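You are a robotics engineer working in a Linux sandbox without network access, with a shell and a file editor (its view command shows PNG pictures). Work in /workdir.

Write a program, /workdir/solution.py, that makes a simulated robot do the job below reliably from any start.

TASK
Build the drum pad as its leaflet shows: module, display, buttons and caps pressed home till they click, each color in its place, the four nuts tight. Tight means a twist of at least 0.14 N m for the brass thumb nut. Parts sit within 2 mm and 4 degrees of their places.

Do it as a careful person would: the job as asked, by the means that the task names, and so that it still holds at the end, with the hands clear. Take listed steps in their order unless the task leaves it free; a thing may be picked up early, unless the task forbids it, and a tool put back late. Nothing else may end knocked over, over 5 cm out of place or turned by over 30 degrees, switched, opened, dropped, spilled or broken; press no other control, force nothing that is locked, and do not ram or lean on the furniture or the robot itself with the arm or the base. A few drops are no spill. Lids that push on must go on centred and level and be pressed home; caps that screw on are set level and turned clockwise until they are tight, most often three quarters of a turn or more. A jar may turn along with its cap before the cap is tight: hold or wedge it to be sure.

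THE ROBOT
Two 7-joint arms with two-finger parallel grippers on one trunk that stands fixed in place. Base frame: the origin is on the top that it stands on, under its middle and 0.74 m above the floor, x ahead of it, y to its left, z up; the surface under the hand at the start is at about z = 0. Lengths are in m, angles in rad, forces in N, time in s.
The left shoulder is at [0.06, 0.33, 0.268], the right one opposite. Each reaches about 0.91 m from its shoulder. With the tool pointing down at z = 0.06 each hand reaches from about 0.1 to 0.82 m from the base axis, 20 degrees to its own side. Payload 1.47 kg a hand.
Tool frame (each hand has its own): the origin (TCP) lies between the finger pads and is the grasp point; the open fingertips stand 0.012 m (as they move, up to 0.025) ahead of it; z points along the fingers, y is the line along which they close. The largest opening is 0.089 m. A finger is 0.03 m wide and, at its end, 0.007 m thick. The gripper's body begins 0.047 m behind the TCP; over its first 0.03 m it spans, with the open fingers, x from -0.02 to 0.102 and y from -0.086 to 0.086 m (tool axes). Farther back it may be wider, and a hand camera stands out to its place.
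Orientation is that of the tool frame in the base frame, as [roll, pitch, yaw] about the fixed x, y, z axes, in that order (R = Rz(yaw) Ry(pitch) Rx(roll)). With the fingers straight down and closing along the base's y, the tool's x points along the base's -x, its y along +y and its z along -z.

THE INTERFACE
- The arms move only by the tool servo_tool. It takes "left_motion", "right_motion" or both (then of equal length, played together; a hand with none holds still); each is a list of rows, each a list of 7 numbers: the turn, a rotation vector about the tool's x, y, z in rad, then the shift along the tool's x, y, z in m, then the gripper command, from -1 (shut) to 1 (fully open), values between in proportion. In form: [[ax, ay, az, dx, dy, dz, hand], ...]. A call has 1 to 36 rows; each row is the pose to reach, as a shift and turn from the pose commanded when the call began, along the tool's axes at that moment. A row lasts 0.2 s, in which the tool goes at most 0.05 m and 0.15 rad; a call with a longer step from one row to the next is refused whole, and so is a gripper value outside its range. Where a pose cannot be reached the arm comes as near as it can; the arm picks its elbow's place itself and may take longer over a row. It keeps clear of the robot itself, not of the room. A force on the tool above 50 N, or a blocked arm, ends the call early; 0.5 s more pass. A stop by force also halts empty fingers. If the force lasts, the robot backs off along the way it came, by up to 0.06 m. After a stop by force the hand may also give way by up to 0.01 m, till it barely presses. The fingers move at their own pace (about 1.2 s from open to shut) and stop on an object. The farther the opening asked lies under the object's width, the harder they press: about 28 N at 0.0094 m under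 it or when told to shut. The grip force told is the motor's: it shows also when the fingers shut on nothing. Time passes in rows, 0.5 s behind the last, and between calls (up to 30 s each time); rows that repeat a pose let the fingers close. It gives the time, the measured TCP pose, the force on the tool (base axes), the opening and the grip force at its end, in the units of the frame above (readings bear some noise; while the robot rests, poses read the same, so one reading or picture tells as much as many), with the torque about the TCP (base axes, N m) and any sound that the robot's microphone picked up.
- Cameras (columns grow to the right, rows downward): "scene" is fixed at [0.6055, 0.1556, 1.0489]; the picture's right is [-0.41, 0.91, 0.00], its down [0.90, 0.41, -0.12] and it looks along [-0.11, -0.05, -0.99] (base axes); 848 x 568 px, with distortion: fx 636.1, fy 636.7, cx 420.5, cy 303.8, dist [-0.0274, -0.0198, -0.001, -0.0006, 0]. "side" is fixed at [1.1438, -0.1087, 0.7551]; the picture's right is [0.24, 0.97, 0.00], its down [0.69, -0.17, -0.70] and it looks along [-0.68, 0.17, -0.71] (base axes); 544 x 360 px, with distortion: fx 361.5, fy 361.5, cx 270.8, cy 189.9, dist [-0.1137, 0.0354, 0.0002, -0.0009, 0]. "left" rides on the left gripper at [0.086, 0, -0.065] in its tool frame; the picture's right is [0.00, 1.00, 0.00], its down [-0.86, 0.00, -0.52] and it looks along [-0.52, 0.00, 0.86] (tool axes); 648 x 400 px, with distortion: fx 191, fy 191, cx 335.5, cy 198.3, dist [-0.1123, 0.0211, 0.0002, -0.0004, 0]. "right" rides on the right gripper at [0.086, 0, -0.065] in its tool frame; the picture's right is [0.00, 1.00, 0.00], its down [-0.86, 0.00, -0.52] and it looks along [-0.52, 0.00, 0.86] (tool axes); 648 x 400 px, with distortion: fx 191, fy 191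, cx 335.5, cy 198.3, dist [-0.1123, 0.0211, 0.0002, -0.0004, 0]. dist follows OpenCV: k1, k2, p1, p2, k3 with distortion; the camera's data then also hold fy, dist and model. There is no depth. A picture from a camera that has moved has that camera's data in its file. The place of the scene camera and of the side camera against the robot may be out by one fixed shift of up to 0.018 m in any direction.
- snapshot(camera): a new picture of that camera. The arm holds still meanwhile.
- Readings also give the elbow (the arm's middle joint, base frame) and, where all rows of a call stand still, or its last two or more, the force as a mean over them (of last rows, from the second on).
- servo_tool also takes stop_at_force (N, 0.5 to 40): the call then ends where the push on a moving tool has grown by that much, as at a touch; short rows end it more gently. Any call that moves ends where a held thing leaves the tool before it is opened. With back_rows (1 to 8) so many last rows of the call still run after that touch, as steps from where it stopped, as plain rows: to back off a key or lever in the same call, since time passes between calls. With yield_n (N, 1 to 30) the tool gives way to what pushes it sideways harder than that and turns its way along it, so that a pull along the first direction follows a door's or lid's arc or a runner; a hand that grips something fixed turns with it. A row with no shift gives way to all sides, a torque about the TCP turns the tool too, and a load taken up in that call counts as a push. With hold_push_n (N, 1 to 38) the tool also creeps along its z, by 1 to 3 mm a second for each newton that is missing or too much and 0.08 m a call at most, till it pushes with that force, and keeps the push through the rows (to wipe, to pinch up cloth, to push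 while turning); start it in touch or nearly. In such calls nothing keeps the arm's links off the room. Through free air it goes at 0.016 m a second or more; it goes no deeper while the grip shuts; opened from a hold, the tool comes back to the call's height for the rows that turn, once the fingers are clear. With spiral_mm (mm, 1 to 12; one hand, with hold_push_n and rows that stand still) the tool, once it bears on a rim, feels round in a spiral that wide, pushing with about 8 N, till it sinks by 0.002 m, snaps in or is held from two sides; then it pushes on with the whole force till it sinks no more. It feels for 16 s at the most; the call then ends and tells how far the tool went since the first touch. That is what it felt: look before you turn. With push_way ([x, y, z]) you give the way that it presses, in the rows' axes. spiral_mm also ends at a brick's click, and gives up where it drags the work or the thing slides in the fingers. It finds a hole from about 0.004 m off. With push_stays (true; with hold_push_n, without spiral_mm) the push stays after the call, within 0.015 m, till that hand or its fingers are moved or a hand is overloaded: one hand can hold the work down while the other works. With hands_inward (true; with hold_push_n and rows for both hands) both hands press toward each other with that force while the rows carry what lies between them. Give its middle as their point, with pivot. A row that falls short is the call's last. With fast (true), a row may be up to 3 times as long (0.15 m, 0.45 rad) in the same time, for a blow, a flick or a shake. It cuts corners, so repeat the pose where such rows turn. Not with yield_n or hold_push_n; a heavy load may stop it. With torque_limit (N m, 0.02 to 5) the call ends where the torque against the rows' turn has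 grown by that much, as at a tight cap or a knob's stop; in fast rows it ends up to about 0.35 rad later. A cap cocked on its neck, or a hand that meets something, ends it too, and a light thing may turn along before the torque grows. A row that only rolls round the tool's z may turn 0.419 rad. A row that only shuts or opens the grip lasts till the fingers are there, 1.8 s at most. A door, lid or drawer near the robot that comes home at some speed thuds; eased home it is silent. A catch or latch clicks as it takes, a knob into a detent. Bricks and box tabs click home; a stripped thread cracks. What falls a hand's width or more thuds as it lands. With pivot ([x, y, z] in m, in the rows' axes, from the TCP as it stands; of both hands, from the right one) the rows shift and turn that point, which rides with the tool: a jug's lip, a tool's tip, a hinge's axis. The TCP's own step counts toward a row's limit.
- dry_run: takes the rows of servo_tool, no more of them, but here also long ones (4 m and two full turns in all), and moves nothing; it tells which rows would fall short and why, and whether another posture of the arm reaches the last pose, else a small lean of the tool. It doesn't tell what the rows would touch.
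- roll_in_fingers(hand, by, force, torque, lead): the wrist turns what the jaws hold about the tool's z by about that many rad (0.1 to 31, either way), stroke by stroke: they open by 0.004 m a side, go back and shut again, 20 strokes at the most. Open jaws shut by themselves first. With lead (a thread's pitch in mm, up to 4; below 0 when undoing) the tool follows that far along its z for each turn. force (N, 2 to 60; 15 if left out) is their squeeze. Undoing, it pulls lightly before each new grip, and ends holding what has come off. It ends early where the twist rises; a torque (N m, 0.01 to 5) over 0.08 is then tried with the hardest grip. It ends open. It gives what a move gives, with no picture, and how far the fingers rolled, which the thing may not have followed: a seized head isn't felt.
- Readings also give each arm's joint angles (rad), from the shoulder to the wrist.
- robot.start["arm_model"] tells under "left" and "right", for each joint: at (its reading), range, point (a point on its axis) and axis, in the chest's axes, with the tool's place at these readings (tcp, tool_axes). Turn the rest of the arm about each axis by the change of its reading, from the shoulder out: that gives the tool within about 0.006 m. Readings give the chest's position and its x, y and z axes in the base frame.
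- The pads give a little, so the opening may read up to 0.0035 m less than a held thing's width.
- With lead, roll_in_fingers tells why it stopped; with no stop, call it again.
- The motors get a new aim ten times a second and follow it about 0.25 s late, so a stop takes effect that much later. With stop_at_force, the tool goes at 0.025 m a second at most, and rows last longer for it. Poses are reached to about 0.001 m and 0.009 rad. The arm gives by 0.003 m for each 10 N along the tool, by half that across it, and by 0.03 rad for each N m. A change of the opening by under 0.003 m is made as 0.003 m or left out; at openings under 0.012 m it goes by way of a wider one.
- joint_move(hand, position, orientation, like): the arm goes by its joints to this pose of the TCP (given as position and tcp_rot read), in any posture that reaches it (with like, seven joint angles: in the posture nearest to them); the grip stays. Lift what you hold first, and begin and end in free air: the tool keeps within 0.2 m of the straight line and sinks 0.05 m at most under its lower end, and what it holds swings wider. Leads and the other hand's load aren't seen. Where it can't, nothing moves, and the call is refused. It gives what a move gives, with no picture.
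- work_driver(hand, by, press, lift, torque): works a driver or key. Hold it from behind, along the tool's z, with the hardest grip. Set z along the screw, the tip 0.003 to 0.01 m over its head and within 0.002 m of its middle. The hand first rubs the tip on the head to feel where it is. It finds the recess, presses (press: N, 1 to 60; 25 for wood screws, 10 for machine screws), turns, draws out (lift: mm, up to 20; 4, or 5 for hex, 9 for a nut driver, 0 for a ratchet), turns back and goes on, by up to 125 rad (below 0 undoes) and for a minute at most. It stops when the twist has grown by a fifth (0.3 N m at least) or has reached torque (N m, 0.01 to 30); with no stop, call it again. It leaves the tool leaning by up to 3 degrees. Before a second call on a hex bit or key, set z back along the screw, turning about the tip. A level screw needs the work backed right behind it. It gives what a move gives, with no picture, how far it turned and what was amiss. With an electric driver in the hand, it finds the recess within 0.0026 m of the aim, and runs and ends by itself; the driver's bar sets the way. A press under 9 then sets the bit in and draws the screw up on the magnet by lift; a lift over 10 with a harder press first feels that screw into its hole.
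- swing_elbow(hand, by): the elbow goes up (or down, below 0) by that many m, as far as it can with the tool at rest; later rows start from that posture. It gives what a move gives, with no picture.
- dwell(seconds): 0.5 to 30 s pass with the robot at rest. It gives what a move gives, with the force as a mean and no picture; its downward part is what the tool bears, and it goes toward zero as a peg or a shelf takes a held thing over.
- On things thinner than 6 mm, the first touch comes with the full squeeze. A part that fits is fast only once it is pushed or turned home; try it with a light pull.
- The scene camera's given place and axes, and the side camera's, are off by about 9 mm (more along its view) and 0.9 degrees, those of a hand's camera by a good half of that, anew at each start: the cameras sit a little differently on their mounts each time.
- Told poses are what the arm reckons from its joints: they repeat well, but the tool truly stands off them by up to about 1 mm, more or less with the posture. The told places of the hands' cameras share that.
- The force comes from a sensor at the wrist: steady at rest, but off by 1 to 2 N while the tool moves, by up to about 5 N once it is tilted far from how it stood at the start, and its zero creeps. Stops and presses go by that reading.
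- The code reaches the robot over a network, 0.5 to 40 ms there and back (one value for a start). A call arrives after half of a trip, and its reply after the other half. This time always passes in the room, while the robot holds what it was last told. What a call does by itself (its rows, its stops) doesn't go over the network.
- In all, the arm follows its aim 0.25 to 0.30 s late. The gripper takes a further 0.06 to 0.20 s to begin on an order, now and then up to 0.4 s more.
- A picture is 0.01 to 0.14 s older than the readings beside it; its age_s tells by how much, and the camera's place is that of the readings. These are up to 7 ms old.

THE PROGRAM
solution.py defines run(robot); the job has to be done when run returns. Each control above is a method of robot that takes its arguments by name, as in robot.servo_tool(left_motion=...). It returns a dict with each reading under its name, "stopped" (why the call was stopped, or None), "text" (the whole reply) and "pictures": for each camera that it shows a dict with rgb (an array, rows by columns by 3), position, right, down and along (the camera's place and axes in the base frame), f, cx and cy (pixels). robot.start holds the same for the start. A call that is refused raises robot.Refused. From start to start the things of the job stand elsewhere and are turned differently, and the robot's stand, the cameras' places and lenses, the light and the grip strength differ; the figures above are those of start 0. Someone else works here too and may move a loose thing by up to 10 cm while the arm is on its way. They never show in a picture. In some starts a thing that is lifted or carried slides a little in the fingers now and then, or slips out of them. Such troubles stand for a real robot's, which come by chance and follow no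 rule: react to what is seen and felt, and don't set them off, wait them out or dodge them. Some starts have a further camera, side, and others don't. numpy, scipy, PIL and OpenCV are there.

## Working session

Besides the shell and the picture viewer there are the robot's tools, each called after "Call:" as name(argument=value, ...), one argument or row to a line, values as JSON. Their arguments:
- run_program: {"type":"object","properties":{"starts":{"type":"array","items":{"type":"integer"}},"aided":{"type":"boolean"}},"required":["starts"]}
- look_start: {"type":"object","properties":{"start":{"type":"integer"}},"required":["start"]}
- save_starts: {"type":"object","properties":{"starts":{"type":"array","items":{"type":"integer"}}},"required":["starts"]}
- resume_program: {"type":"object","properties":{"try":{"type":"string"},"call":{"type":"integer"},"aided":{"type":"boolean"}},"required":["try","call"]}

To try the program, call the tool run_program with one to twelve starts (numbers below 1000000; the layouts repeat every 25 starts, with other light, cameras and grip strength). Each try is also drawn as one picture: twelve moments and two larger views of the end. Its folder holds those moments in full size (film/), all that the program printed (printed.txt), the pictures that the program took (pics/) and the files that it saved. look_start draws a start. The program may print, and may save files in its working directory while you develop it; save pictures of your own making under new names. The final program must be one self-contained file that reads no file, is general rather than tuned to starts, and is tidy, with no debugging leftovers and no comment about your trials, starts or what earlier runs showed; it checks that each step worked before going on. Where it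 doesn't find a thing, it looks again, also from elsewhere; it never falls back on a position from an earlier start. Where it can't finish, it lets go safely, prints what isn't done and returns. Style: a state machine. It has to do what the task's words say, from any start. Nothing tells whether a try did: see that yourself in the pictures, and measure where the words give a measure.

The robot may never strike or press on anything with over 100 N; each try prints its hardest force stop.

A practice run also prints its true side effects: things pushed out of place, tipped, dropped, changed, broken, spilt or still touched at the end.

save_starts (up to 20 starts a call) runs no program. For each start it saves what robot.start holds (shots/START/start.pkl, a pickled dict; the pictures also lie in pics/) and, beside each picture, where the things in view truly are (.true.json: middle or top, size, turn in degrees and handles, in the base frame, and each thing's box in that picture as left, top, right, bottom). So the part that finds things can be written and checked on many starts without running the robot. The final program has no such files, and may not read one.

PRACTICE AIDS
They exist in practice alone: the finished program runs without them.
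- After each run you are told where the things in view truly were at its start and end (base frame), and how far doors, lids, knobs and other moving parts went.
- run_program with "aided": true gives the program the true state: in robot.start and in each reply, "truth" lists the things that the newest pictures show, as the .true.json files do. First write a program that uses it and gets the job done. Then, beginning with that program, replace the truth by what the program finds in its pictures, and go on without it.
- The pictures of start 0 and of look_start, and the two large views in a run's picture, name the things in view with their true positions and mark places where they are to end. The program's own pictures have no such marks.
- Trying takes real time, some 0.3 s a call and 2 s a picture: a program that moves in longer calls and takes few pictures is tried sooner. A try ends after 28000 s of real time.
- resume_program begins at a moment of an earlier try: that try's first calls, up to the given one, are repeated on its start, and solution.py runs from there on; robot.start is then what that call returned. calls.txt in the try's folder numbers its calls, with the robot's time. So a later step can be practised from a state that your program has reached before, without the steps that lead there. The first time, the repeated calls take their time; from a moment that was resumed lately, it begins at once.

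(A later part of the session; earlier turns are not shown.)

View /workdir/v/sc2.png

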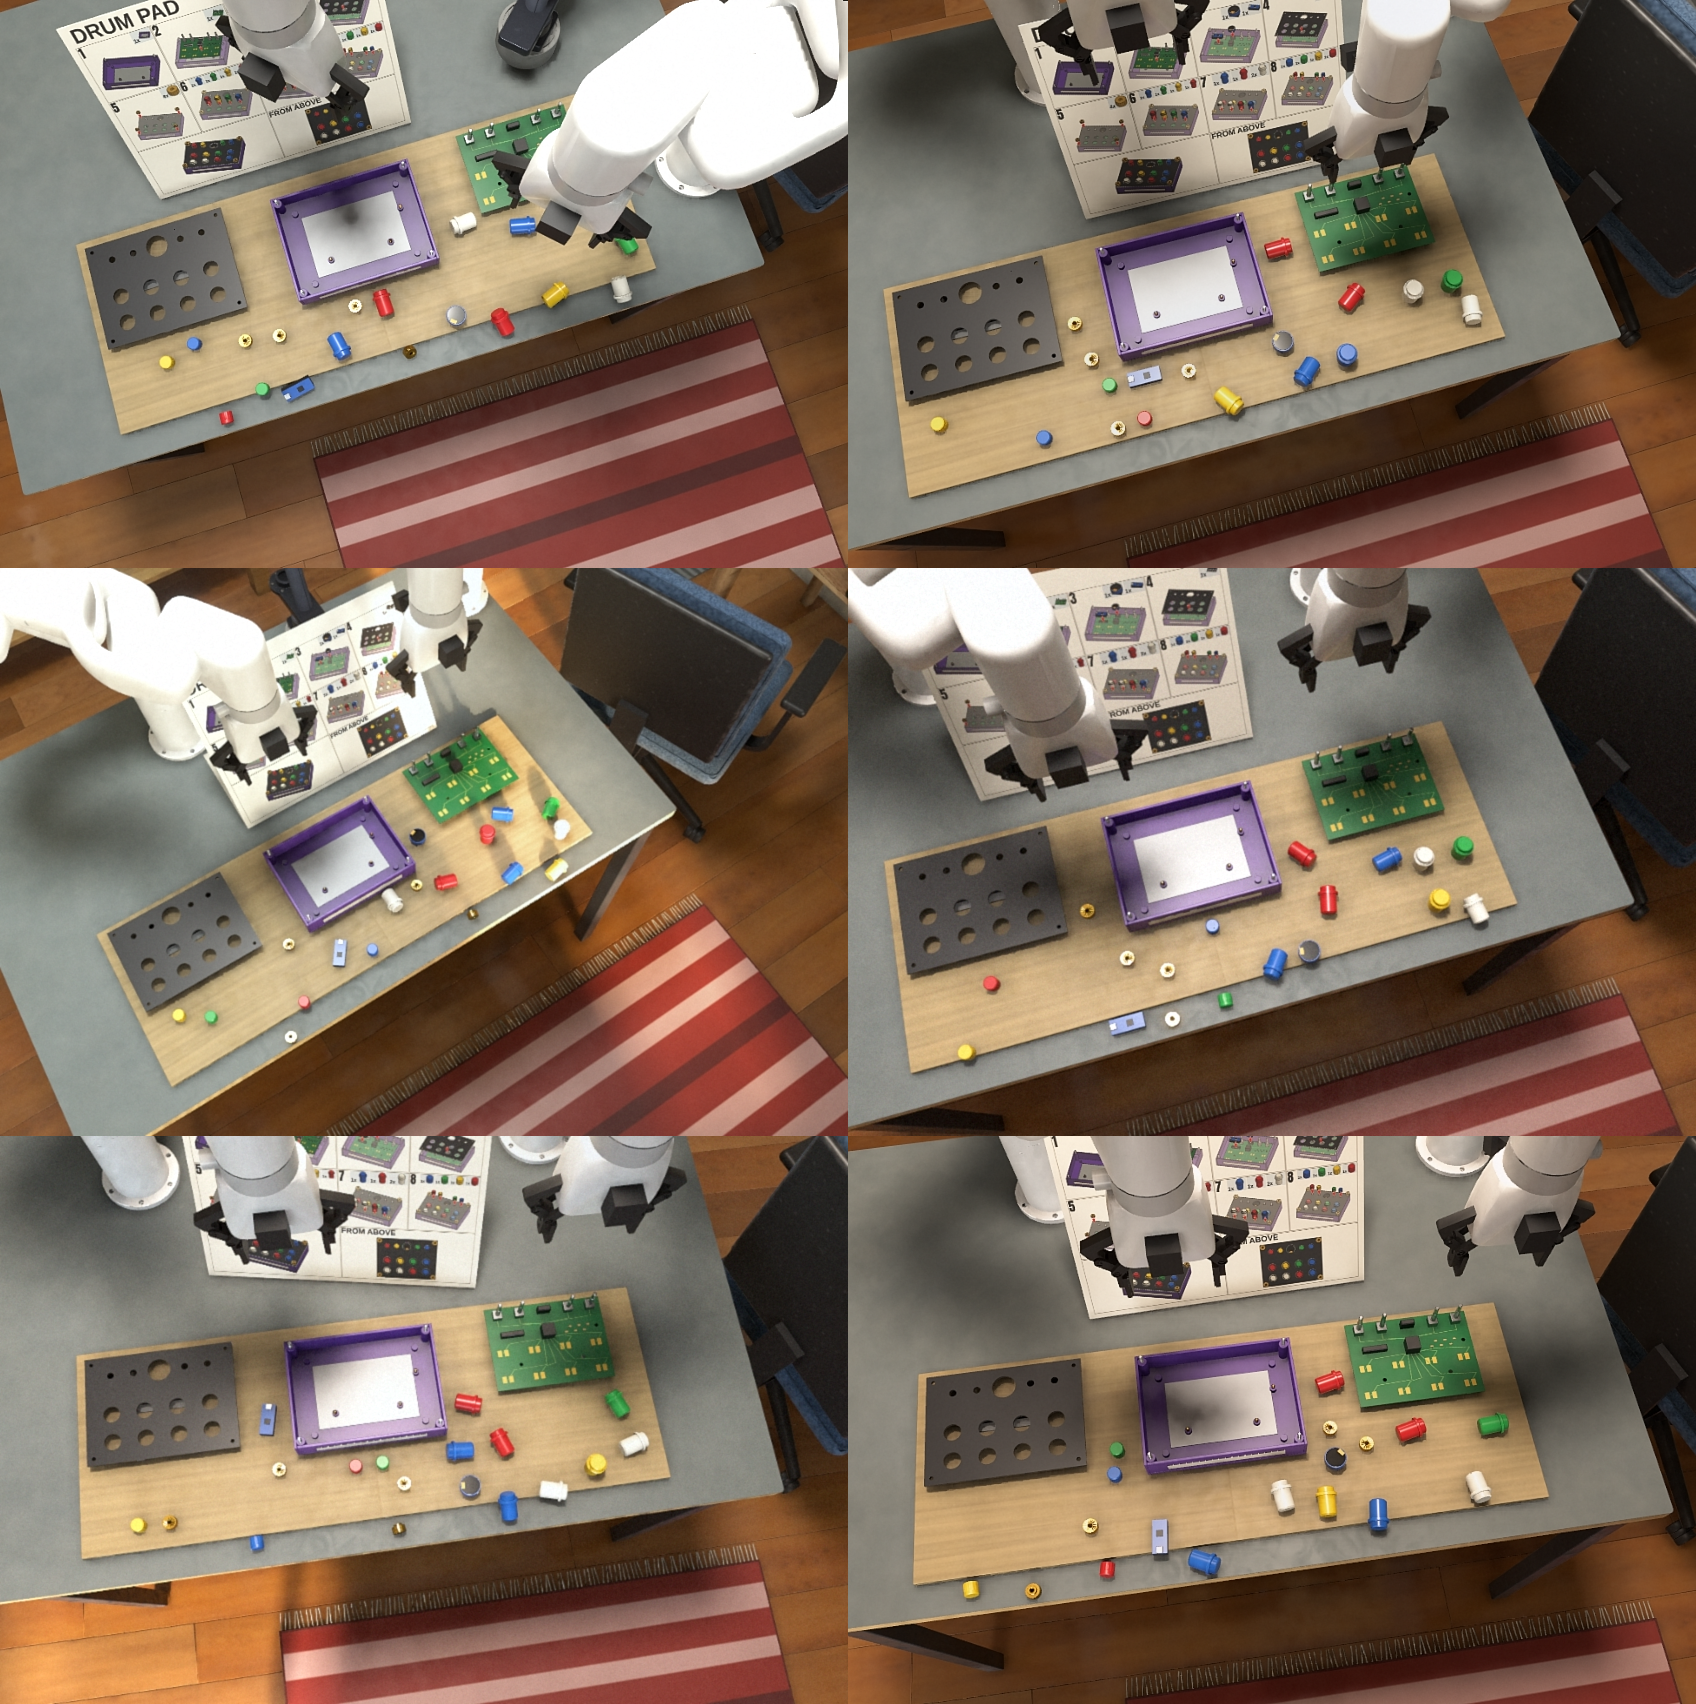

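View /workdir/v/sc3.png

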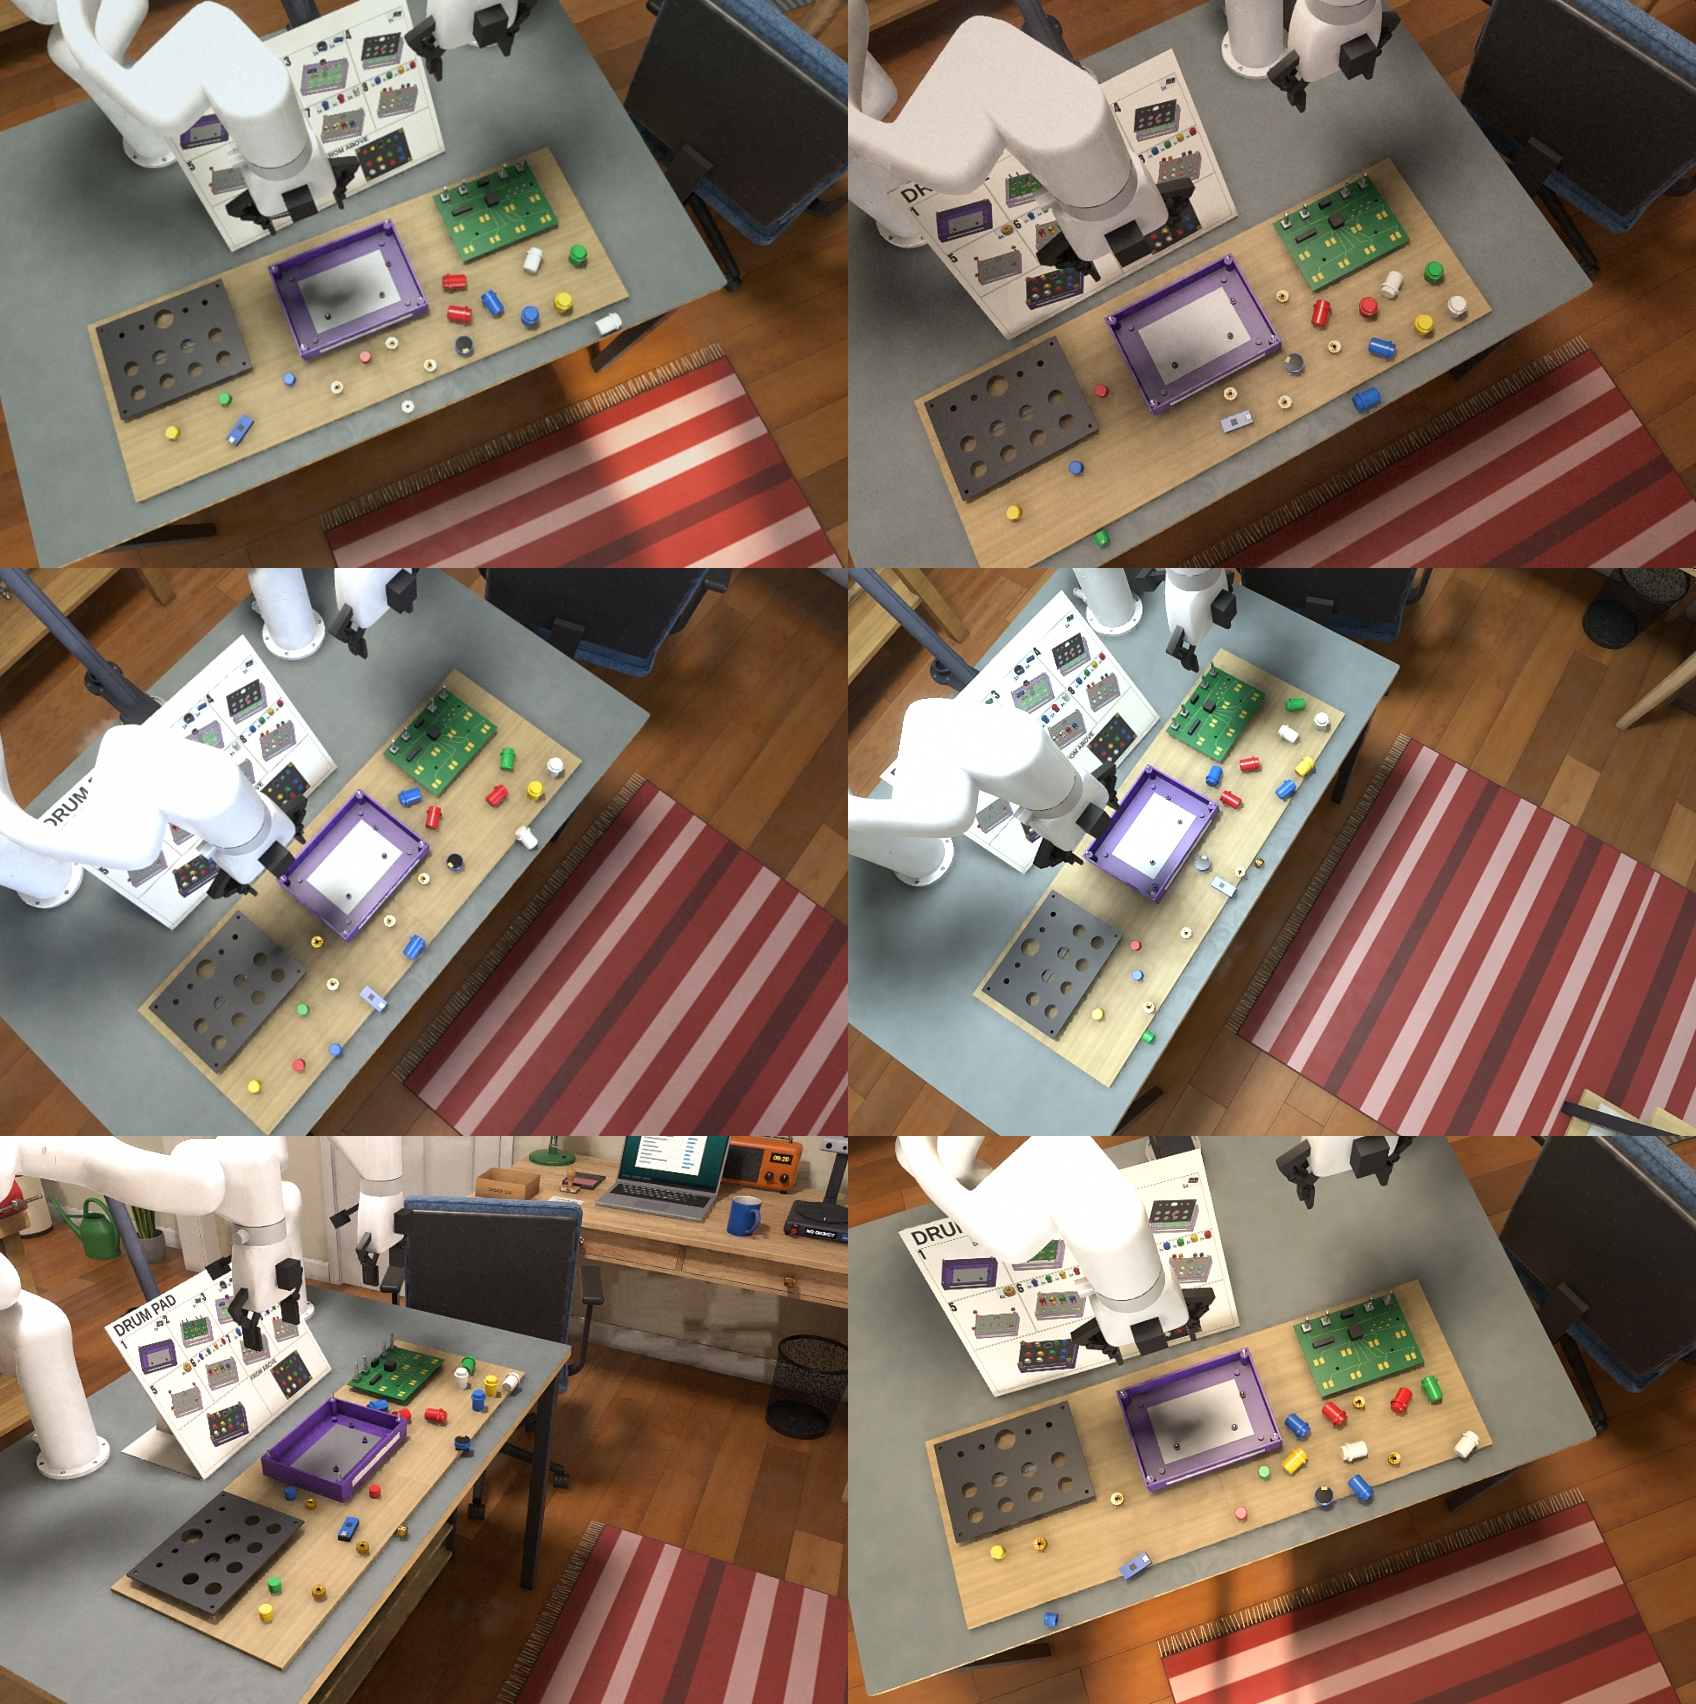

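```bash
cd /workdir; cat > base.py <<'E'
import numpy as np, cv2, pickle
from scipy.spatial.transform import Rotation as Rot

def rpy(v): return Rot.from_euler('xyz', v).as_matrix()
def rv(v): return Rot.from_rotvec(v).as_matrix()
def logR(R): return Rot.from_matrix(R).as_rotvec()
def down(yaw):
    """tool down, tool x along base direction yaw"""
    c,s=np.cos(yaw),np.sin(yaw)
    return np.array([[c,s,0],[s,-c,0],[0,0,-1.]])
class Arm:
    def __init__(s,robot,name):
        s.r=robot;s.n=name;s.g=1.0;s.take(robot.start)
    def take(s,o):
        s.o=o;s.p=np.array(o[s.n+'_position']);s.R=rpy(o[s.n+'_tcp_rot']);s.q=np.array(o[s.n+'_joint angles'])
        s.w=o[s.n+'_gripper_width'];s.f=np.array(o[s.n+'_ft_force'])
        return o
    def rows(s,p,R,g,step=0.04,astep=0.14,rot=None):
        d=s.R.T@(np.array(p)-s.p); w=logR(s.R.T@R) if rot is None else np.array(rot)
        n=max(1,int(np.ceil(max(np.linalg.norm(d)/step,np.linalg.norm(w)/astep))))
        return [[*map(float,w*k/n),*map(float,d*k/n),float(g)] for k in range(1,n+1)]
    def go(s,p,R=None,g=None,step=0.04,hold=1,rot=None,**kw):
        if R is None:R=s.R
        if g is not None:s.g=g
        rows=s.rows(p,R,s.g,step,rot=rot)
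        rows+= [rows[-1]]*hold
        if len(rows)>36:
            s.take(s.r.servo_tool(**{s.n+'_motion':rows[:30]},**kw)); return s.go(p,R,g,step,hold,**kw)
        return s.take(s.r.servo_tool(**{s.n+'_motion':rows},**kw))
    def jm(s,p,R,like=None):
        kw={} if like is None else {'like':list(like)}
        return s.take(s.r.joint_move(hand=s.n,position=list(map(float,p)),orientation=list(map(float,Rot.from_matrix(R).as_euler('xyz'))),**kw))
E
cat > e1.py <<'E'
def run(robot):
    L=Arm(robot,'left');R=Arm(robot,'right')
    print([m for m in dir(robot) if not m.startswith('_')])
    o=L.go([0.40,0.40,0.30]);print(o['text']);print(list(o['pictures']),[k for k in o])
    o=R.go([0.45,-0.05,0.33]);
    o=R.jm([0.40,-0.05,0.30],down(0));print(o['text'])
    o=robot.snapshot(camera='right');print(o['text'],list(o['pictures']))
    for y in (-0.12,-0.02,0.08):
        for x,z in ((0.33,0.30),(0.35,0.21),(0.38,0.14)):
            o=R.go([x,y,z],down(0));print(o['stopped'],R.p,R.q)
        R.go([0.4,y,0.3])
    R.go([0.42,-0.3,0.35])
    robot.snapshot(camera='scene')
    robot.snapshot(camera='side')
E
cat base.py e1.py > solution.py
```

```text
(no output)
```

Call:
run_program(
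  starts=[1],
  aided=true,
)

```text
start 1: the program ran to its end; ended at 26 s after 19 calls; force stops 0; side effects: none; picture: runs/003_start1/film.png
truly, at the start (base frame, m): encoder board middle [0.448, 0.275, 0.045], turned 90.0 degrees; face plate middle [0.465, -0.31, 0.025], turned 90.0 degrees; controller module middle [0.592, -0.224, 0.016], turned 166.0 degrees; round display middle [0.653, 0.244, 0.019], turned 85.0 degrees; brass thumb nut middle [0.564, -0.149, 0.016], turned -66.0 degrees; brass thumb nut middle [0.597, -0.03, 0.016], turned -107.0 degrees; brass thumb nut middle [0.616, 0.046, 0.016], turned -165.0 degrees; brass thumb nut middle [0.607, -0.087, 0.016], turned -76.0 degrees; arcade button middle [0.685, 0.043, 0.018], turned 24.0 degrees; arcade button middle [0.645, 0.305, 0.028], turned 90.0 degrees; arcade button middle [0.58, 0.365, 0.028], turned 90.0 degrees; arcade button middle [0.573, 0.23, 0.022], turned -174.0 degrees; arcade button middle [0.635, 0.359, 0.023], turned 132.0 degrees; arcade button middle [0.58, 0.305, 0.028], turned 90.0 degrees; arcade button middle [0.69, -0.014, 0.017], turned 18.0 degrees; arcade button middle [0.502, 0.157, 0.023], turned 88.0 degrees
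truly, at the end (base frame, m): encoder board middle [0.448, 0.275, 0.045], turned 90.0 degrees; face plate middle [0.465, -0.31, 0.025], turned 90.0 degrees; controller module middle [0.592, -0.224, 0.016], turned 166.0 degrees; round display middle [0.653, 0.244, 0.019], turned 85.0 degrees; brass thumb nut middle [0.564, -0.149, 0.016], turned -66.0 degrees; brass thumb nut middle [0.597, -0.03, 0.016], turned -107.0 degrees; brass thumb nut middle [0.616, 0.046, 0.016], turned -165.0 degrees; brass thumb nut middle [0.607, -0.087, 0.016], turned -76.0 degrees; arcade button middle [0.685, 0.043, 0.018], turned 24.0 degrees; arcade button middle [0.645, 0.305, 0.028], turned 90.0 degrees; arcade button middle [0.58, 0.365, 0.028], turned 90.0 degrees; arcade button middle [0.573, 0.23, 0.022], turned -174.0 degrees; arcade button middle [0.635, 0.359, 0.023], turned 132.0 degrees; arcade button middle [0.58, 0.305, 0.028], turned 90.0 degrees; arcade button middle [0.69, -0.014, 0.017], turned 18.0 degrees; arcade button middle [0.502, 0.157, 0.023], turned 88.0 degrees

left_joint angles: [1.023, -0.833, -0.855, 2.225, -0.593, 1.545, -2.758]
left_elbow: [-0.007, 0.5159, 0.4909]
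right_position: [0.3746, -0.1129, 0.3506]
right_tcp_rot: [3.14, 0.0, 3.141]
right_ft_force: [0.0, 0.1, 0.0]
right_ft_torque: [-0.02, -0.01, 0.0]
right_gripper_width: 0.0887
right_finger_force: 0.1
right_joint angles: [0.838, -0.332, -0.192, 2.018, -0.063, 1.449, -2.478]
right_elbow: [0.036, -0.3709, 0.562]
left joints allow a turn about the tool's z of: [1.047, -6.283]
chest position: [-0.0001, -0.0003, 0.2679]
chest axes: [[1.0, 0.0001, 0.0], [-0.0001, 1.0, 0.0], [0.0, 0.0, 1.0]]
[] ['stopped', 'text', 'clock', 'left_position', 'left_tcp_rot', 'left_ft_force', 'left_ft_torque', 'left_gripper_width', 'left_finger_force', 'left_joint angles', 'left_elbow', 'right_position', 'right_tcp_rot', 'right_ft_force', 'right_ft_torque', 'right_gripper_width', 'right_finger_force', 'right_joint angles', 'right_elbow', "left joints allow a turn about the tool's z of", 'chest position', 'chest axes', 'truth', 'pictures']
clock: 6.5
left_position: [0.3996, 0.3999, 0.2999]
left_tcp_rot: [3.14, 0.002, -3.14]
left_ft_force: [0.2, 0.0, 0.1]
left_ft_torque: [0.0, 0.03, 0.01]
left_gripper_width: 0.0887
left_finger_force: 0.0
left_joint angles: [1.023, -0.831, -0.855, 2.225, -0.593, 1.545, -2.759]
left_elbow: [-0.007, 0.5159, 0.4909]
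right_position: [0.4, -0.05, 0.2997]
right_tcp_rot: [3.14, 0.002, 0.002]
right_ft_force: [0.1, 0.1, -0.3]
right_ft_torque: [-0.02, 0.03, 0.0]
right_gripper_width: 0.0887
right_finger_force: 0.0
right_joint angles: [-1.037, -0.916, 1.169, 1.908, 0.822, 1.665, 0.021]
right_elbow: [-0.0101, -0.116, 0.4628]
chest position: [-0.0001, -0.0003, 0.2679]
chest axes: [[1.0, 0.0, 0.0], [0.0, 1.0, 0.0], [0.0, 0.0, 1.0]]
taken ['right']
None [ 0.3295 -0.12    0.3003] [-0.777 -1.047  0.892  2.21   0.749  1.71  -0.096]
None [ 0.3499 -0.1204  0.2098] [-0.813 -1.072  1.093  2.37   0.897  1.51  -0.14 ]
None [ 0.3805 -0.1198  0.1396] [-0.944 -1.038  1.326  2.4    1.038  1.335 -0.206]
None [ 0.3297 -0.0194  0.2995] [-0.836 -1.042  1.065  1.995  0.871  1.742  0.108]
None [ 0.3504 -0.0202  0.2099] [-0.874 -1.098  1.241  2.142  0.998  1.569  0.047]
None [ 0.3797 -0.0201  0.1394] [-0.977 -1.059  1.452  2.175  1.082  1.382  0.007]
None [0.3301 0.0802 0.2999] [-0.953 -0.97   1.274  1.71   0.927  1.733  0.332]
None [0.3507 0.0796 0.2097] [-0.981 -1.056  1.41   1.859  1.033  1.566  0.262]
None [0.3797 0.0802 0.1407] [-1.079 -1.066  1.59   1.885  1.087  1.403  0.222]
```

```bash
cd /workdir; ls -R runs/003_start1 | head -50; cat runs/003_start1/calls.txt | head -30; ls pics
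```

```text
runs/003_start1:
calls.txt
film
film.png
pics
printed.txt
solution.py

runs/003_start1/film:
00_0s.png
01_6s.png
02_6s.png
03_12s.png
04_12s.png
05_18s.png
06_18s.png
07_23s.png
08_23s.png
09_26s.png
10_26s.png
11_26s.png

runs/003_start1/pics:
000_left.json
000_left.png
000_right.json
000_right.png
000_scene.json
000_scene.png
000_side.json
000_side.png
005_right.json
005_right.png
022_scene.json
022_scene.png
023_side.json
023_side.png
1 1.6 s servo_tool
2 2.9 s servo_tool
3 6.5 s joint_move
4 6.5 s snapshot
5 7.8 s servo_tool
6 9.1 s servo_tool
7 10.3 s servo_tool
8 12.0 s servo_tool
9 13.5 s servo_tool
10 14.8 s servo_tool
11 16.0 s servo_tool
12 17.7 s servo_tool
13 19.2 s servo_tool
14 20.6 s servo_tool
15 21.7 s servo_tool
16 23.4 s servo_tool
17 26.1 s servo_tool
18 26.1 s snapshot
19 26.2 s snapshot
```

```bash
cd /workdir; cat > e1.py <<'E'
def run(robot):
    L=Arm(robot,'left');R=Arm(robot,'right')
    o=L.go([0.40,0.45,0.30])
    o=R.jm([0.40,-0.05,0.30],down(0))
    for y in (-0.15,-0.05,0.05):
        for x,z in ((0.30,0.29),(0.32,0.20),(0.345,0.13),(0.35,0.09)):
            o=R.go([x,y,z],down(0));print(o['stopped'],R.p,R.q)
            robot.snapshot(camera='right')
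        R.go([0.4,y,0.3])
    R.go([0.42,-0.35,0.35])
    robot.snapshot(camera='scene')
    robot.snapshot(camera='side')
E
cat base.py e1.py > solution.py
```

```text
(no output)
```

Call:
run_program(
  starts=[1],
)

```text
start 1: the program ran to its end; ended at 30 s after 32 calls; force stops 0; side effects: none; picture: runs/004_start1/film.png
truly, at the start (base frame, m): encoder board middle [0.448, 0.275, 0.045], turned 90.0 degrees; face plate middle [0.465, -0.31, 0.025], turned 90.0 degrees; controller module middle [0.592, -0.224, 0.016], turned 166.0 degrees; round display middle [0.653, 0.244, 0.019], turned 85.0 degrees; brass thumb nut middle [0.564, -0.149, 0.016], turned -66.0 degrees; brass thumb nut middle [0.597, -0.03, 0.016], turned -107.0 degrees; brass thumb nut middle [0.616, 0.046, 0.016], turned -165.0 degrees; brass thumb nut middle [0.607, -0.087, 0.016], turned -76.0 degrees; arcade button middle [0.685, 0.043, 0.018], turned 24.0 degrees; arcade button middle [0.645, 0.305, 0.028], turned 90.0 degrees; arcade button middle [0.58, 0.365, 0.028], turned 90.0 degrees; arcade button middle [0.573, 0.23, 0.022], turned -174.0 degrees; arcade button middle [0.635, 0.359, 0.023], turned 132.0 degrees; arcade button middle [0.58, 0.305, 0.028], turned 90.0 degrees; arcade button middle [0.69, -0.014, 0.017], turned 18.0 degrees; arcade button middle [0.502, 0.157, 0.023], turned 88.0 degrees
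truly, at the end (base frame, m): encoder board middle [0.448, 0.275, 0.045], turned 90.0 degrees; face plate middle [0.465, -0.31, 0.025], turned 90.0 degrees; controller module middle [0.592, -0.224, 0.016], turned 166.0 degrees; round display middle [0.653, 0.244, 0.019], turned 85.0 degrees; brass thumb nut middle [0.564, -0.149, 0.016], turned -66.0 degrees; brass thumb nut middle [0.597, -0.03, 0.016], turned -107.0 degrees; brass thumb nut middle [0.616, 0.046, 0.016], turned -165.0 degrees; brass thumb nut middle [0.607, -0.087, 0.016], turned -76.0 degrees; arcade button middle [0.685, 0.043, 0.018], turned 24.0 degrees; arcade button middle [0.645, 0.305, 0.028], turned 90.0 degrees; arcade button middle [0.58, 0.365, 0.028], turned 90.0 degrees; arcade button middle [0.573, 0.23, 0.022], turned -174.0 degrees; arcade button middle [0.635, 0.359, 0.023], turned 132.0 degrees; arcade button middle [0.58, 0.305, 0.028], turned 90.0 degrees; arcade button middle [0.69, -0.014, 0.017], turned 18.0 degrees; arcade button middle [0.502, 0.157, 0.023], turned 88.0 degrees
None [ 0.2991 -0.1501  0.2903] [-0.689 -1.136  0.798  2.344  0.716  1.728 -0.14 ]
None [ 0.3199 -0.1505  0.1994] [-0.712 -1.143  1.012  2.513  0.88   1.52  -0.192]
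None [ 0.3457 -0.1502  0.131 ] [-0.812 -1.091  1.244  2.56   1.045  1.335 -0.244]
None [ 0.3498 -0.15    0.0899] [-0.871 -1.072  1.389  2.578  1.148  1.248 -0.281]
None [ 0.2988 -0.0498  0.2891] [-0.721 -1.122  0.97   2.152  0.859  1.759  0.051]
None [ 0.3205 -0.0509  0.1996] [-0.764 -1.182  1.164  2.299  1.014  1.595 -0.007]
None [ 0.3444 -0.0496  0.1303] [-0.853 -1.196  1.361  2.335  1.155  1.459 -0.061]
None [ 0.3503 -0.0498  0.0902] [-0.883 -1.218  1.47   2.361  1.255  1.388 -0.093]
None [0.2997 0.0497 0.2898] [-0.815 -1.056  1.159  1.883  0.941  1.754  0.272]
None [0.3202 0.0504 0.1991] [-0.846 -1.147  1.312  2.033  1.082  1.595  0.201]
None [0.3443 0.0505 0.1305] [-0.922 -1.134  1.496  2.072  1.155  1.428  0.161]
None [0.3511 0.0499 0.0898] [-0.958 -1.08   1.63   2.096  1.162  1.279  0.162]
```

```bash
cd /workdir; cat > vis.py <<'E'
import numpy as np, cv2, json, glob, sys
from PIL import Image
def load(f):
    d=json.load(open(f[:-4]+'.json'))
    d={k:(np.array(v) if isinstance(v,list) else v) for k,v in d.items()}
    d['rgb']=np.array(Image.open(f).convert('RGB')); return d
def proj(c,P):
    P=np.asarray(P,float)-c['position']
    x=P@c['right'];y=P@c['down'];z=P@c['along']
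    z=np.where(z>1e-3,z,1e-3);x=x/z;y=y/z
    k1,k2,p1,p2,k3=c['dist'];r2=x*x+y*y;k=1+k1*r2+k2*r2*r2
    return np.stack([c['f']*(x*k+2*p1*x*y+p2*(r2+2*x*x))+c['cx'],c['fy']*(y*k+p1*(r2+2*y*y)+2*p2*x*y)+c['cy']],-1)
def ray(c,uv):
    uv=np.asarray(uv,float);xd=(uv[...,0]-c['cx'])/c['f'];yd=(uv[...,1]-c['cy'])/c['fy']
    k1,k2,p1,p2,k3=c['dist'];x,y=xd,yd
    for _ in range(30):
        r2=x*x+y*y;k=1+k1*r2+k2*r2*r2
        x,y=(xd-2*p1*x*y-p2*(r2+2*x*x))/k,(yd-p1*(r2+2*y*y)-2*p2*x*y)/k
    return x[...,None]*c['right']+y[...,None]*c['down']+c['along']
def onz(c,uv,z):
    d=ray(c,uv);return c['position']+d*((z-c['position'][2])/d[...,2])[...,None]
def plane(c,o,ex,ey,w,h,res):
    """image of plane: centre o, columns along ex, rows along ey"""
    u=(np.arange(int(w/res))-int(w/res)/2+.5)*res;v=(np.arange(int(h/res))-int(h/res)/2+.5)*res
    P=np.array(o)+u[None,:,None]*np.array(ex)+v[:,None,None]*np.array(ey)
    m=proj(c,P).astype(np.float32)
    return cv2.remap(c['rgb'],m[...,0],m[...,1],cv2.INTER_CUBIC)
def sheet(ims,cols,out,scale=1,labels=None):
    ims=[np.array(Image.open(i).convert('RGB')) if isinstance(i,str) else i for i in ims]
    ims=[cv2.resize(i,None,fx=scale,fy=scale,interpolation=cv2.INTER_CUBIC if scale>1 else cv2.INTER_AREA) if scale!=1 else i for i in ims]
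    h=max(i.shape[0] for i in ims);w=max(i.shape[1] for i in ims);rows=-(-len(ims)//cols)
    W=np.zeros((rows*h,cols*w,3),np.uint8)
    for k,i in enumerate(ims):
        if i.ndim==2:i=np.dstack([i]*3)
        W[k//cols*h:k//cols*h+i.shape[0],k%cols*w:k%cols*w+i.shape[1]]=i
        if labels: cv2.putText(W,str(labels[k]),(k%cols*w+3,k//cols*h+14),0,0.5,(255,0,255),1)
    Image.fromarray(W).save(out)
E
python3 -c "
from vis import *
fs=sorted(glob.glob('runs/004_start1/pics/*right.png'))[1:];print(fs)
sheet([fs[i] for i in (4,5,6,7)],2,'v/a.png',1.4)
"
```

```text
['runs/004_start1/pics/005_right.png', 'runs/004_start1/pics/007_right.png', 'runs/004_start1/pics/009_right.png', 'runs/004_start1/pics/012_right.png', 'runs/004_start1/pics/015_right.png', 'runs/004_start1/pics/017_right.png', 'runs/004_start1/pics/020_right.png', 'runs/004_start1/pics/022_right.png', 'runs/004_start1/pics/025_right.png', 'runs/004_start1/pics/028_right.png', 'runs/004_start1/pics/030_right.png', 'runs/004_start1/pics/032_right.png']
```

View /workdir/v/a.png

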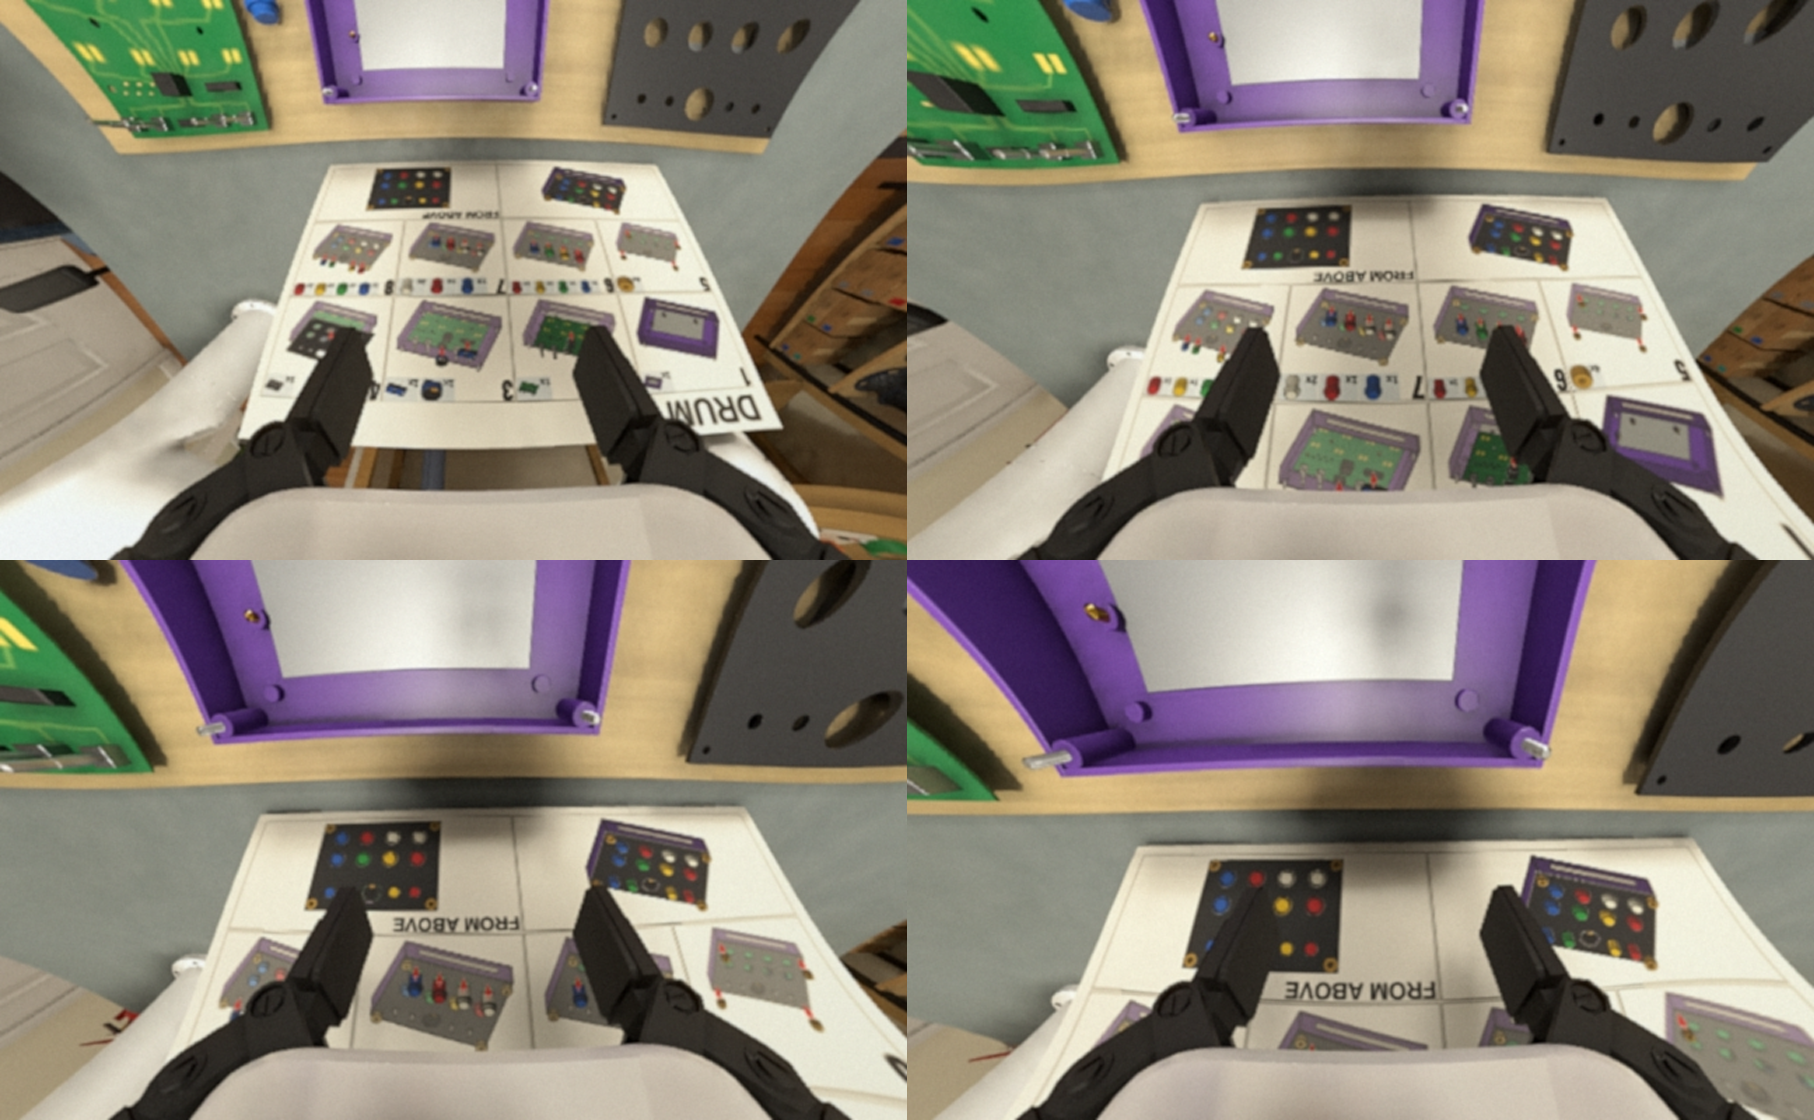

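```bash
cd /workdir; cat > e1.py <<'E'
def run(robot):
    L=Arm(robot,'left');R=Arm(robot,'right')
    def snap(A,tag):
        o=robot.snapshot(camera=A.n);print(tag,A.n,A.p,A.q)
    o=L.go([0.40,0.45,0.30])
    o=R.jm([0.40,-0.05,0.30],down(0))
    # leaflet: tilt so that camera is close
    T=down(0)@rv([0,np.radians(30),0])
    for y in (-0.16,-0.07,0.02,0.10):
        R.go([0.25,y,0.26],down(0));R.go([0.215,y,0.225]);snap(R,'leaf')
        R.go([0.26,y,0.175]);snap(R,'leaf')
        R.go([0.28,y,0.28])
    R.go([0.40,-0.05,0.3],down(0))
    for x,y in ((0.38,-0.01),(0.42,-0.07),(0.42,0.05),(0.5,-0.01)):
        R.go([x,y,0.11]);snap(R,'case')
    R.go([0.40,-0.31,0.12]);snap(R,'plate')
    R.go([0.36,-0.31,0.06]);snap(R,'plate')
    R.go([0.36,-0.31,0.12])
    R.go([0.56,-0.224,0.12]);R.go([0.56,-0.224,0.05]);snap(R,'module')
    R.go([0.53,-0.224,0.05]);snap(R,'module')
    R.go([0.56,-0.224,0.12])
    R.go([0.60,-0.224,0.12],down(np.pi/2));R.go([0.592,-0.26,0.05]);snap(R,'module')
    R.go([0.592,-0.224,0.05]);snap(R,'module')
    R.go([0.564,-0.149,0.1]);R.go([0.564,-0.17,0.04]);snap(R,'nut')
    R.go([0.564,-0.149,0.1]);R.go([0.6,-0.4,0.3])
    for x,y,z in ((0.5,0.275,0.15),(0.43,0.275,0.09),(0.45,0.23,0.09),(0.45,0.32,0.09),(0.52,0.275,0.07)):
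        L.go([x,y,z]);snap(L,'board')
    L.go([0.68,0.244,0.1]);L.go([0.68,0.244,0.055]);snap(L,'disp')
    L.go([0.653,0.244,0.055]);snap(L,'disp')
    L.go([0.60,0.23,0.06]);snap(L,'button')
    L.go([0.60,0.305,0.07]);snap(L,'button')
E
cat base.py e1.py > solution.py
```

```text
(no output)
```

Call:
run_program(
  starts=[1],
  aided=true,
)

```text
start 1: the program ran to its end; ended at 68 s after 75 calls; force stops 0; side effects: none; picture: runs/005_start1/film.png
truly, at the start (base frame, m): encoder board middle [0.448, 0.275, 0.045], turned 90.0 degrees; face plate middle [0.465, -0.31, 0.025], turned 90.0 degrees; controller module middle [0.592, -0.224, 0.016], turned 166.0 degrees; round display middle [0.653, 0.244, 0.019], turned 85.0 degrees; brass thumb nut middle [0.564, -0.149, 0.016], turned -66.0 degrees; brass thumb nut middle [0.597, -0.03, 0.016], turned -107.0 degrees; brass thumb nut middle [0.616, 0.046, 0.016], turned -165.0 degrees; brass thumb nut middle [0.607, -0.087, 0.016], turned -76.0 degrees; arcade button middle [0.685, 0.043, 0.018], turned 24.0 degrees; arcade button middle [0.645, 0.305, 0.028], turned 90.0 degrees; arcade button middle [0.58, 0.365, 0.028], turned 90.0 degrees; arcade button middle [0.573, 0.23, 0.022], turned -174.0 degrees; arcade button middle [0.635, 0.359, 0.023], turned 132.0 degrees; arcade button middle [0.58, 0.305, 0.028], turned 90.0 degrees; arcade button middle [0.69, -0.014, 0.017], turned 18.0 degrees; arcade button middle [0.502, 0.157, 0.023], turned 88.0 degrees
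truly, at the end (base frame, m): encoder board middle [0.448, 0.275, 0.045], turned 90.0 degrees; face plate middle [0.465, -0.31, 0.025], turned 90.0 degrees; controller module middle [0.592, -0.224, 0.016], turned 166.0 degrees; round display middle [0.653, 0.244, 0.019], turned 85.0 degrees; brass thumb nut middle [0.564, -0.149, 0.016], turned -66.0 degrees; brass thumb nut middle [0.597, -0.03, 0.016], turned -107.0 degrees; brass thumb nut middle [0.616, 0.046, 0.016], turned -165.0 degrees; brass thumb nut middle [0.607, -0.087, 0.016], turned -76.0 degrees; arcade button middle [0.685, 0.043, 0.018], turned 24.0 degrees; arcade button middle [0.644, 0.304, 0.028], turned 78.0 degrees; arcade button middle [0.58, 0.365, 0.028], turned 90.0 degrees; arcade button middle [0.573, 0.23, 0.022], turned -174.0 degrees; arcade button middle [0.635, 0.359, 0.023], turned 132.0 degrees; arcade button middle [0.58, 0.305, 0.028], turned 90.0 degrees; arcade button middle [0.69, -0.014, 0.017], turned 18.0 degrees; arcade button middle [0.502, 0.157, 0.023], turned 88.0 degrees
leaf right [ 0.2159 -0.1603  0.2261] [-0.405 -1.426  0.757  2.66   0.77   1.775 -0.079]
leaf right [ 0.2595 -0.1598  0.174 ] [-0.511 -1.344  0.962  2.704  0.925  1.602 -0.161]
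leaf right [ 0.2158 -0.0705  0.2259] [-0.447 -1.396  0.93   2.471  0.948  1.798  0.096]
leaf right [ 0.2596 -0.0696  0.1738] [-0.524 -1.297  1.112  2.508  1.04   1.602  0.038]
leaf right [0.2158 0.0187 0.2245] [-0.433 -1.148  1.114  2.255  0.962  1.628  0.342]
leaf right [0.2591 0.0202 0.1747] [-0.538 -1.035  1.285  2.279  0.986  1.429  0.291]
leaf right [0.2153 0.0995 0.2245] [-0.52  -0.93   1.33   2.019  0.894  1.484  0.548]
leaf right [0.26   0.1004 0.1756] [-0.67  -0.873  1.501  2.039  0.904  1.326  0.487]
case right [ 0.3794 -0.0089  0.11  ] [-1.002 -0.733  1.667  2.208  0.871  1.056  0.171]
case right [ 0.4203 -0.0704  0.1097] [-1.131 -0.689  1.653  2.244  0.84   1.023  0.023]
case right [0.42   0.0505 0.1101] [-1.257 -0.803  1.859  1.929  0.874  1.121  0.239]
case right [ 0.5001 -0.0101  0.1103] [-1.517 -0.829  1.906  1.84   0.874  1.145  0.073]
plate right [ 0.3995 -0.31    0.1196] [-1.122 -0.653  1.175  2.608  0.75   0.97  -0.518]
plate right [ 0.3601 -0.31    0.0604] [-1.084 -0.599  1.286  2.779  0.892  0.773 -0.576]
module right [ 0.56   -0.224   0.0495] [-1.95  -0.764  2.054  2.016  0.878  0.927 -0.374]
module right [ 0.5299 -0.224   0.0495] [-1.847 -0.707  2.005  2.135  0.876  0.88  -0.379]
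module right [ 0.5919 -0.2608  0.05  ] [-2.271 -0.653  2.323  1.93   0.634  0.84  -1.857]
module right [ 0.592  -0.2232  0.0503] [-2.217 -0.668  2.328  1.902  0.639  0.853 -1.794]
nut right [ 0.5632 -0.1703  0.0399] [-2.093 -0.646  2.337  1.967  0.646  0.806 -1.696]
board left [0.4997 0.2747 0.1501] [ 1.777 -0.428 -1.571  2.239 -0.529  0.972 -2.618]
board left [0.4293 0.2746 0.0891] [ 1.55  -0.428 -1.428  2.541 -0.634  0.771 -2.52 ]
board left [0.4507 0.2298 0.0908] [ 1.866 -0.367 -1.62   2.442 -0.55   0.759 -2.48 ]
board left [0.4491 0.3204 0.09  ] [ 1.539 -0.436 -1.527  2.484 -0.641  0.785 -2.639]
board left [0.5207 0.2754 0.0689] [ 2.143 -0.555 -1.988  2.213 -0.721  0.824 -2.512]
disp left [0.6793 0.2439 0.055 ] [ 2.644 -0.967 -2.232  1.473 -0.817  1.107 -2.564]
disp left [0.6536 0.2442 0.0546] [ 2.587 -0.895 -2.224  1.616 -0.803  1.045 -2.532]
button left [0.5994 0.2299 0.0608] [ 2.484 -0.764 -2.159  1.862 -0.785  0.958 -2.454]
button left [0.6007 0.3048 0.0694] [ 2.318 -0.733 -2.136  1.892 -0.763  0.958 -2.597]
```

```bash
cd /workdir; python3 -c "
from vis import *
fs=sorted(glob.glob('runs/005_start1/pics/*.png'))[4:];print(len(fs))
ims=[load(f)['rgb'][::-1,::-1][60:330,150:480] for f in fs[:8]]
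sheet([ims[i] for i in (0,2,4,6,3,5)],3,'v/a.png',1.9)
"
```

```text
28
```

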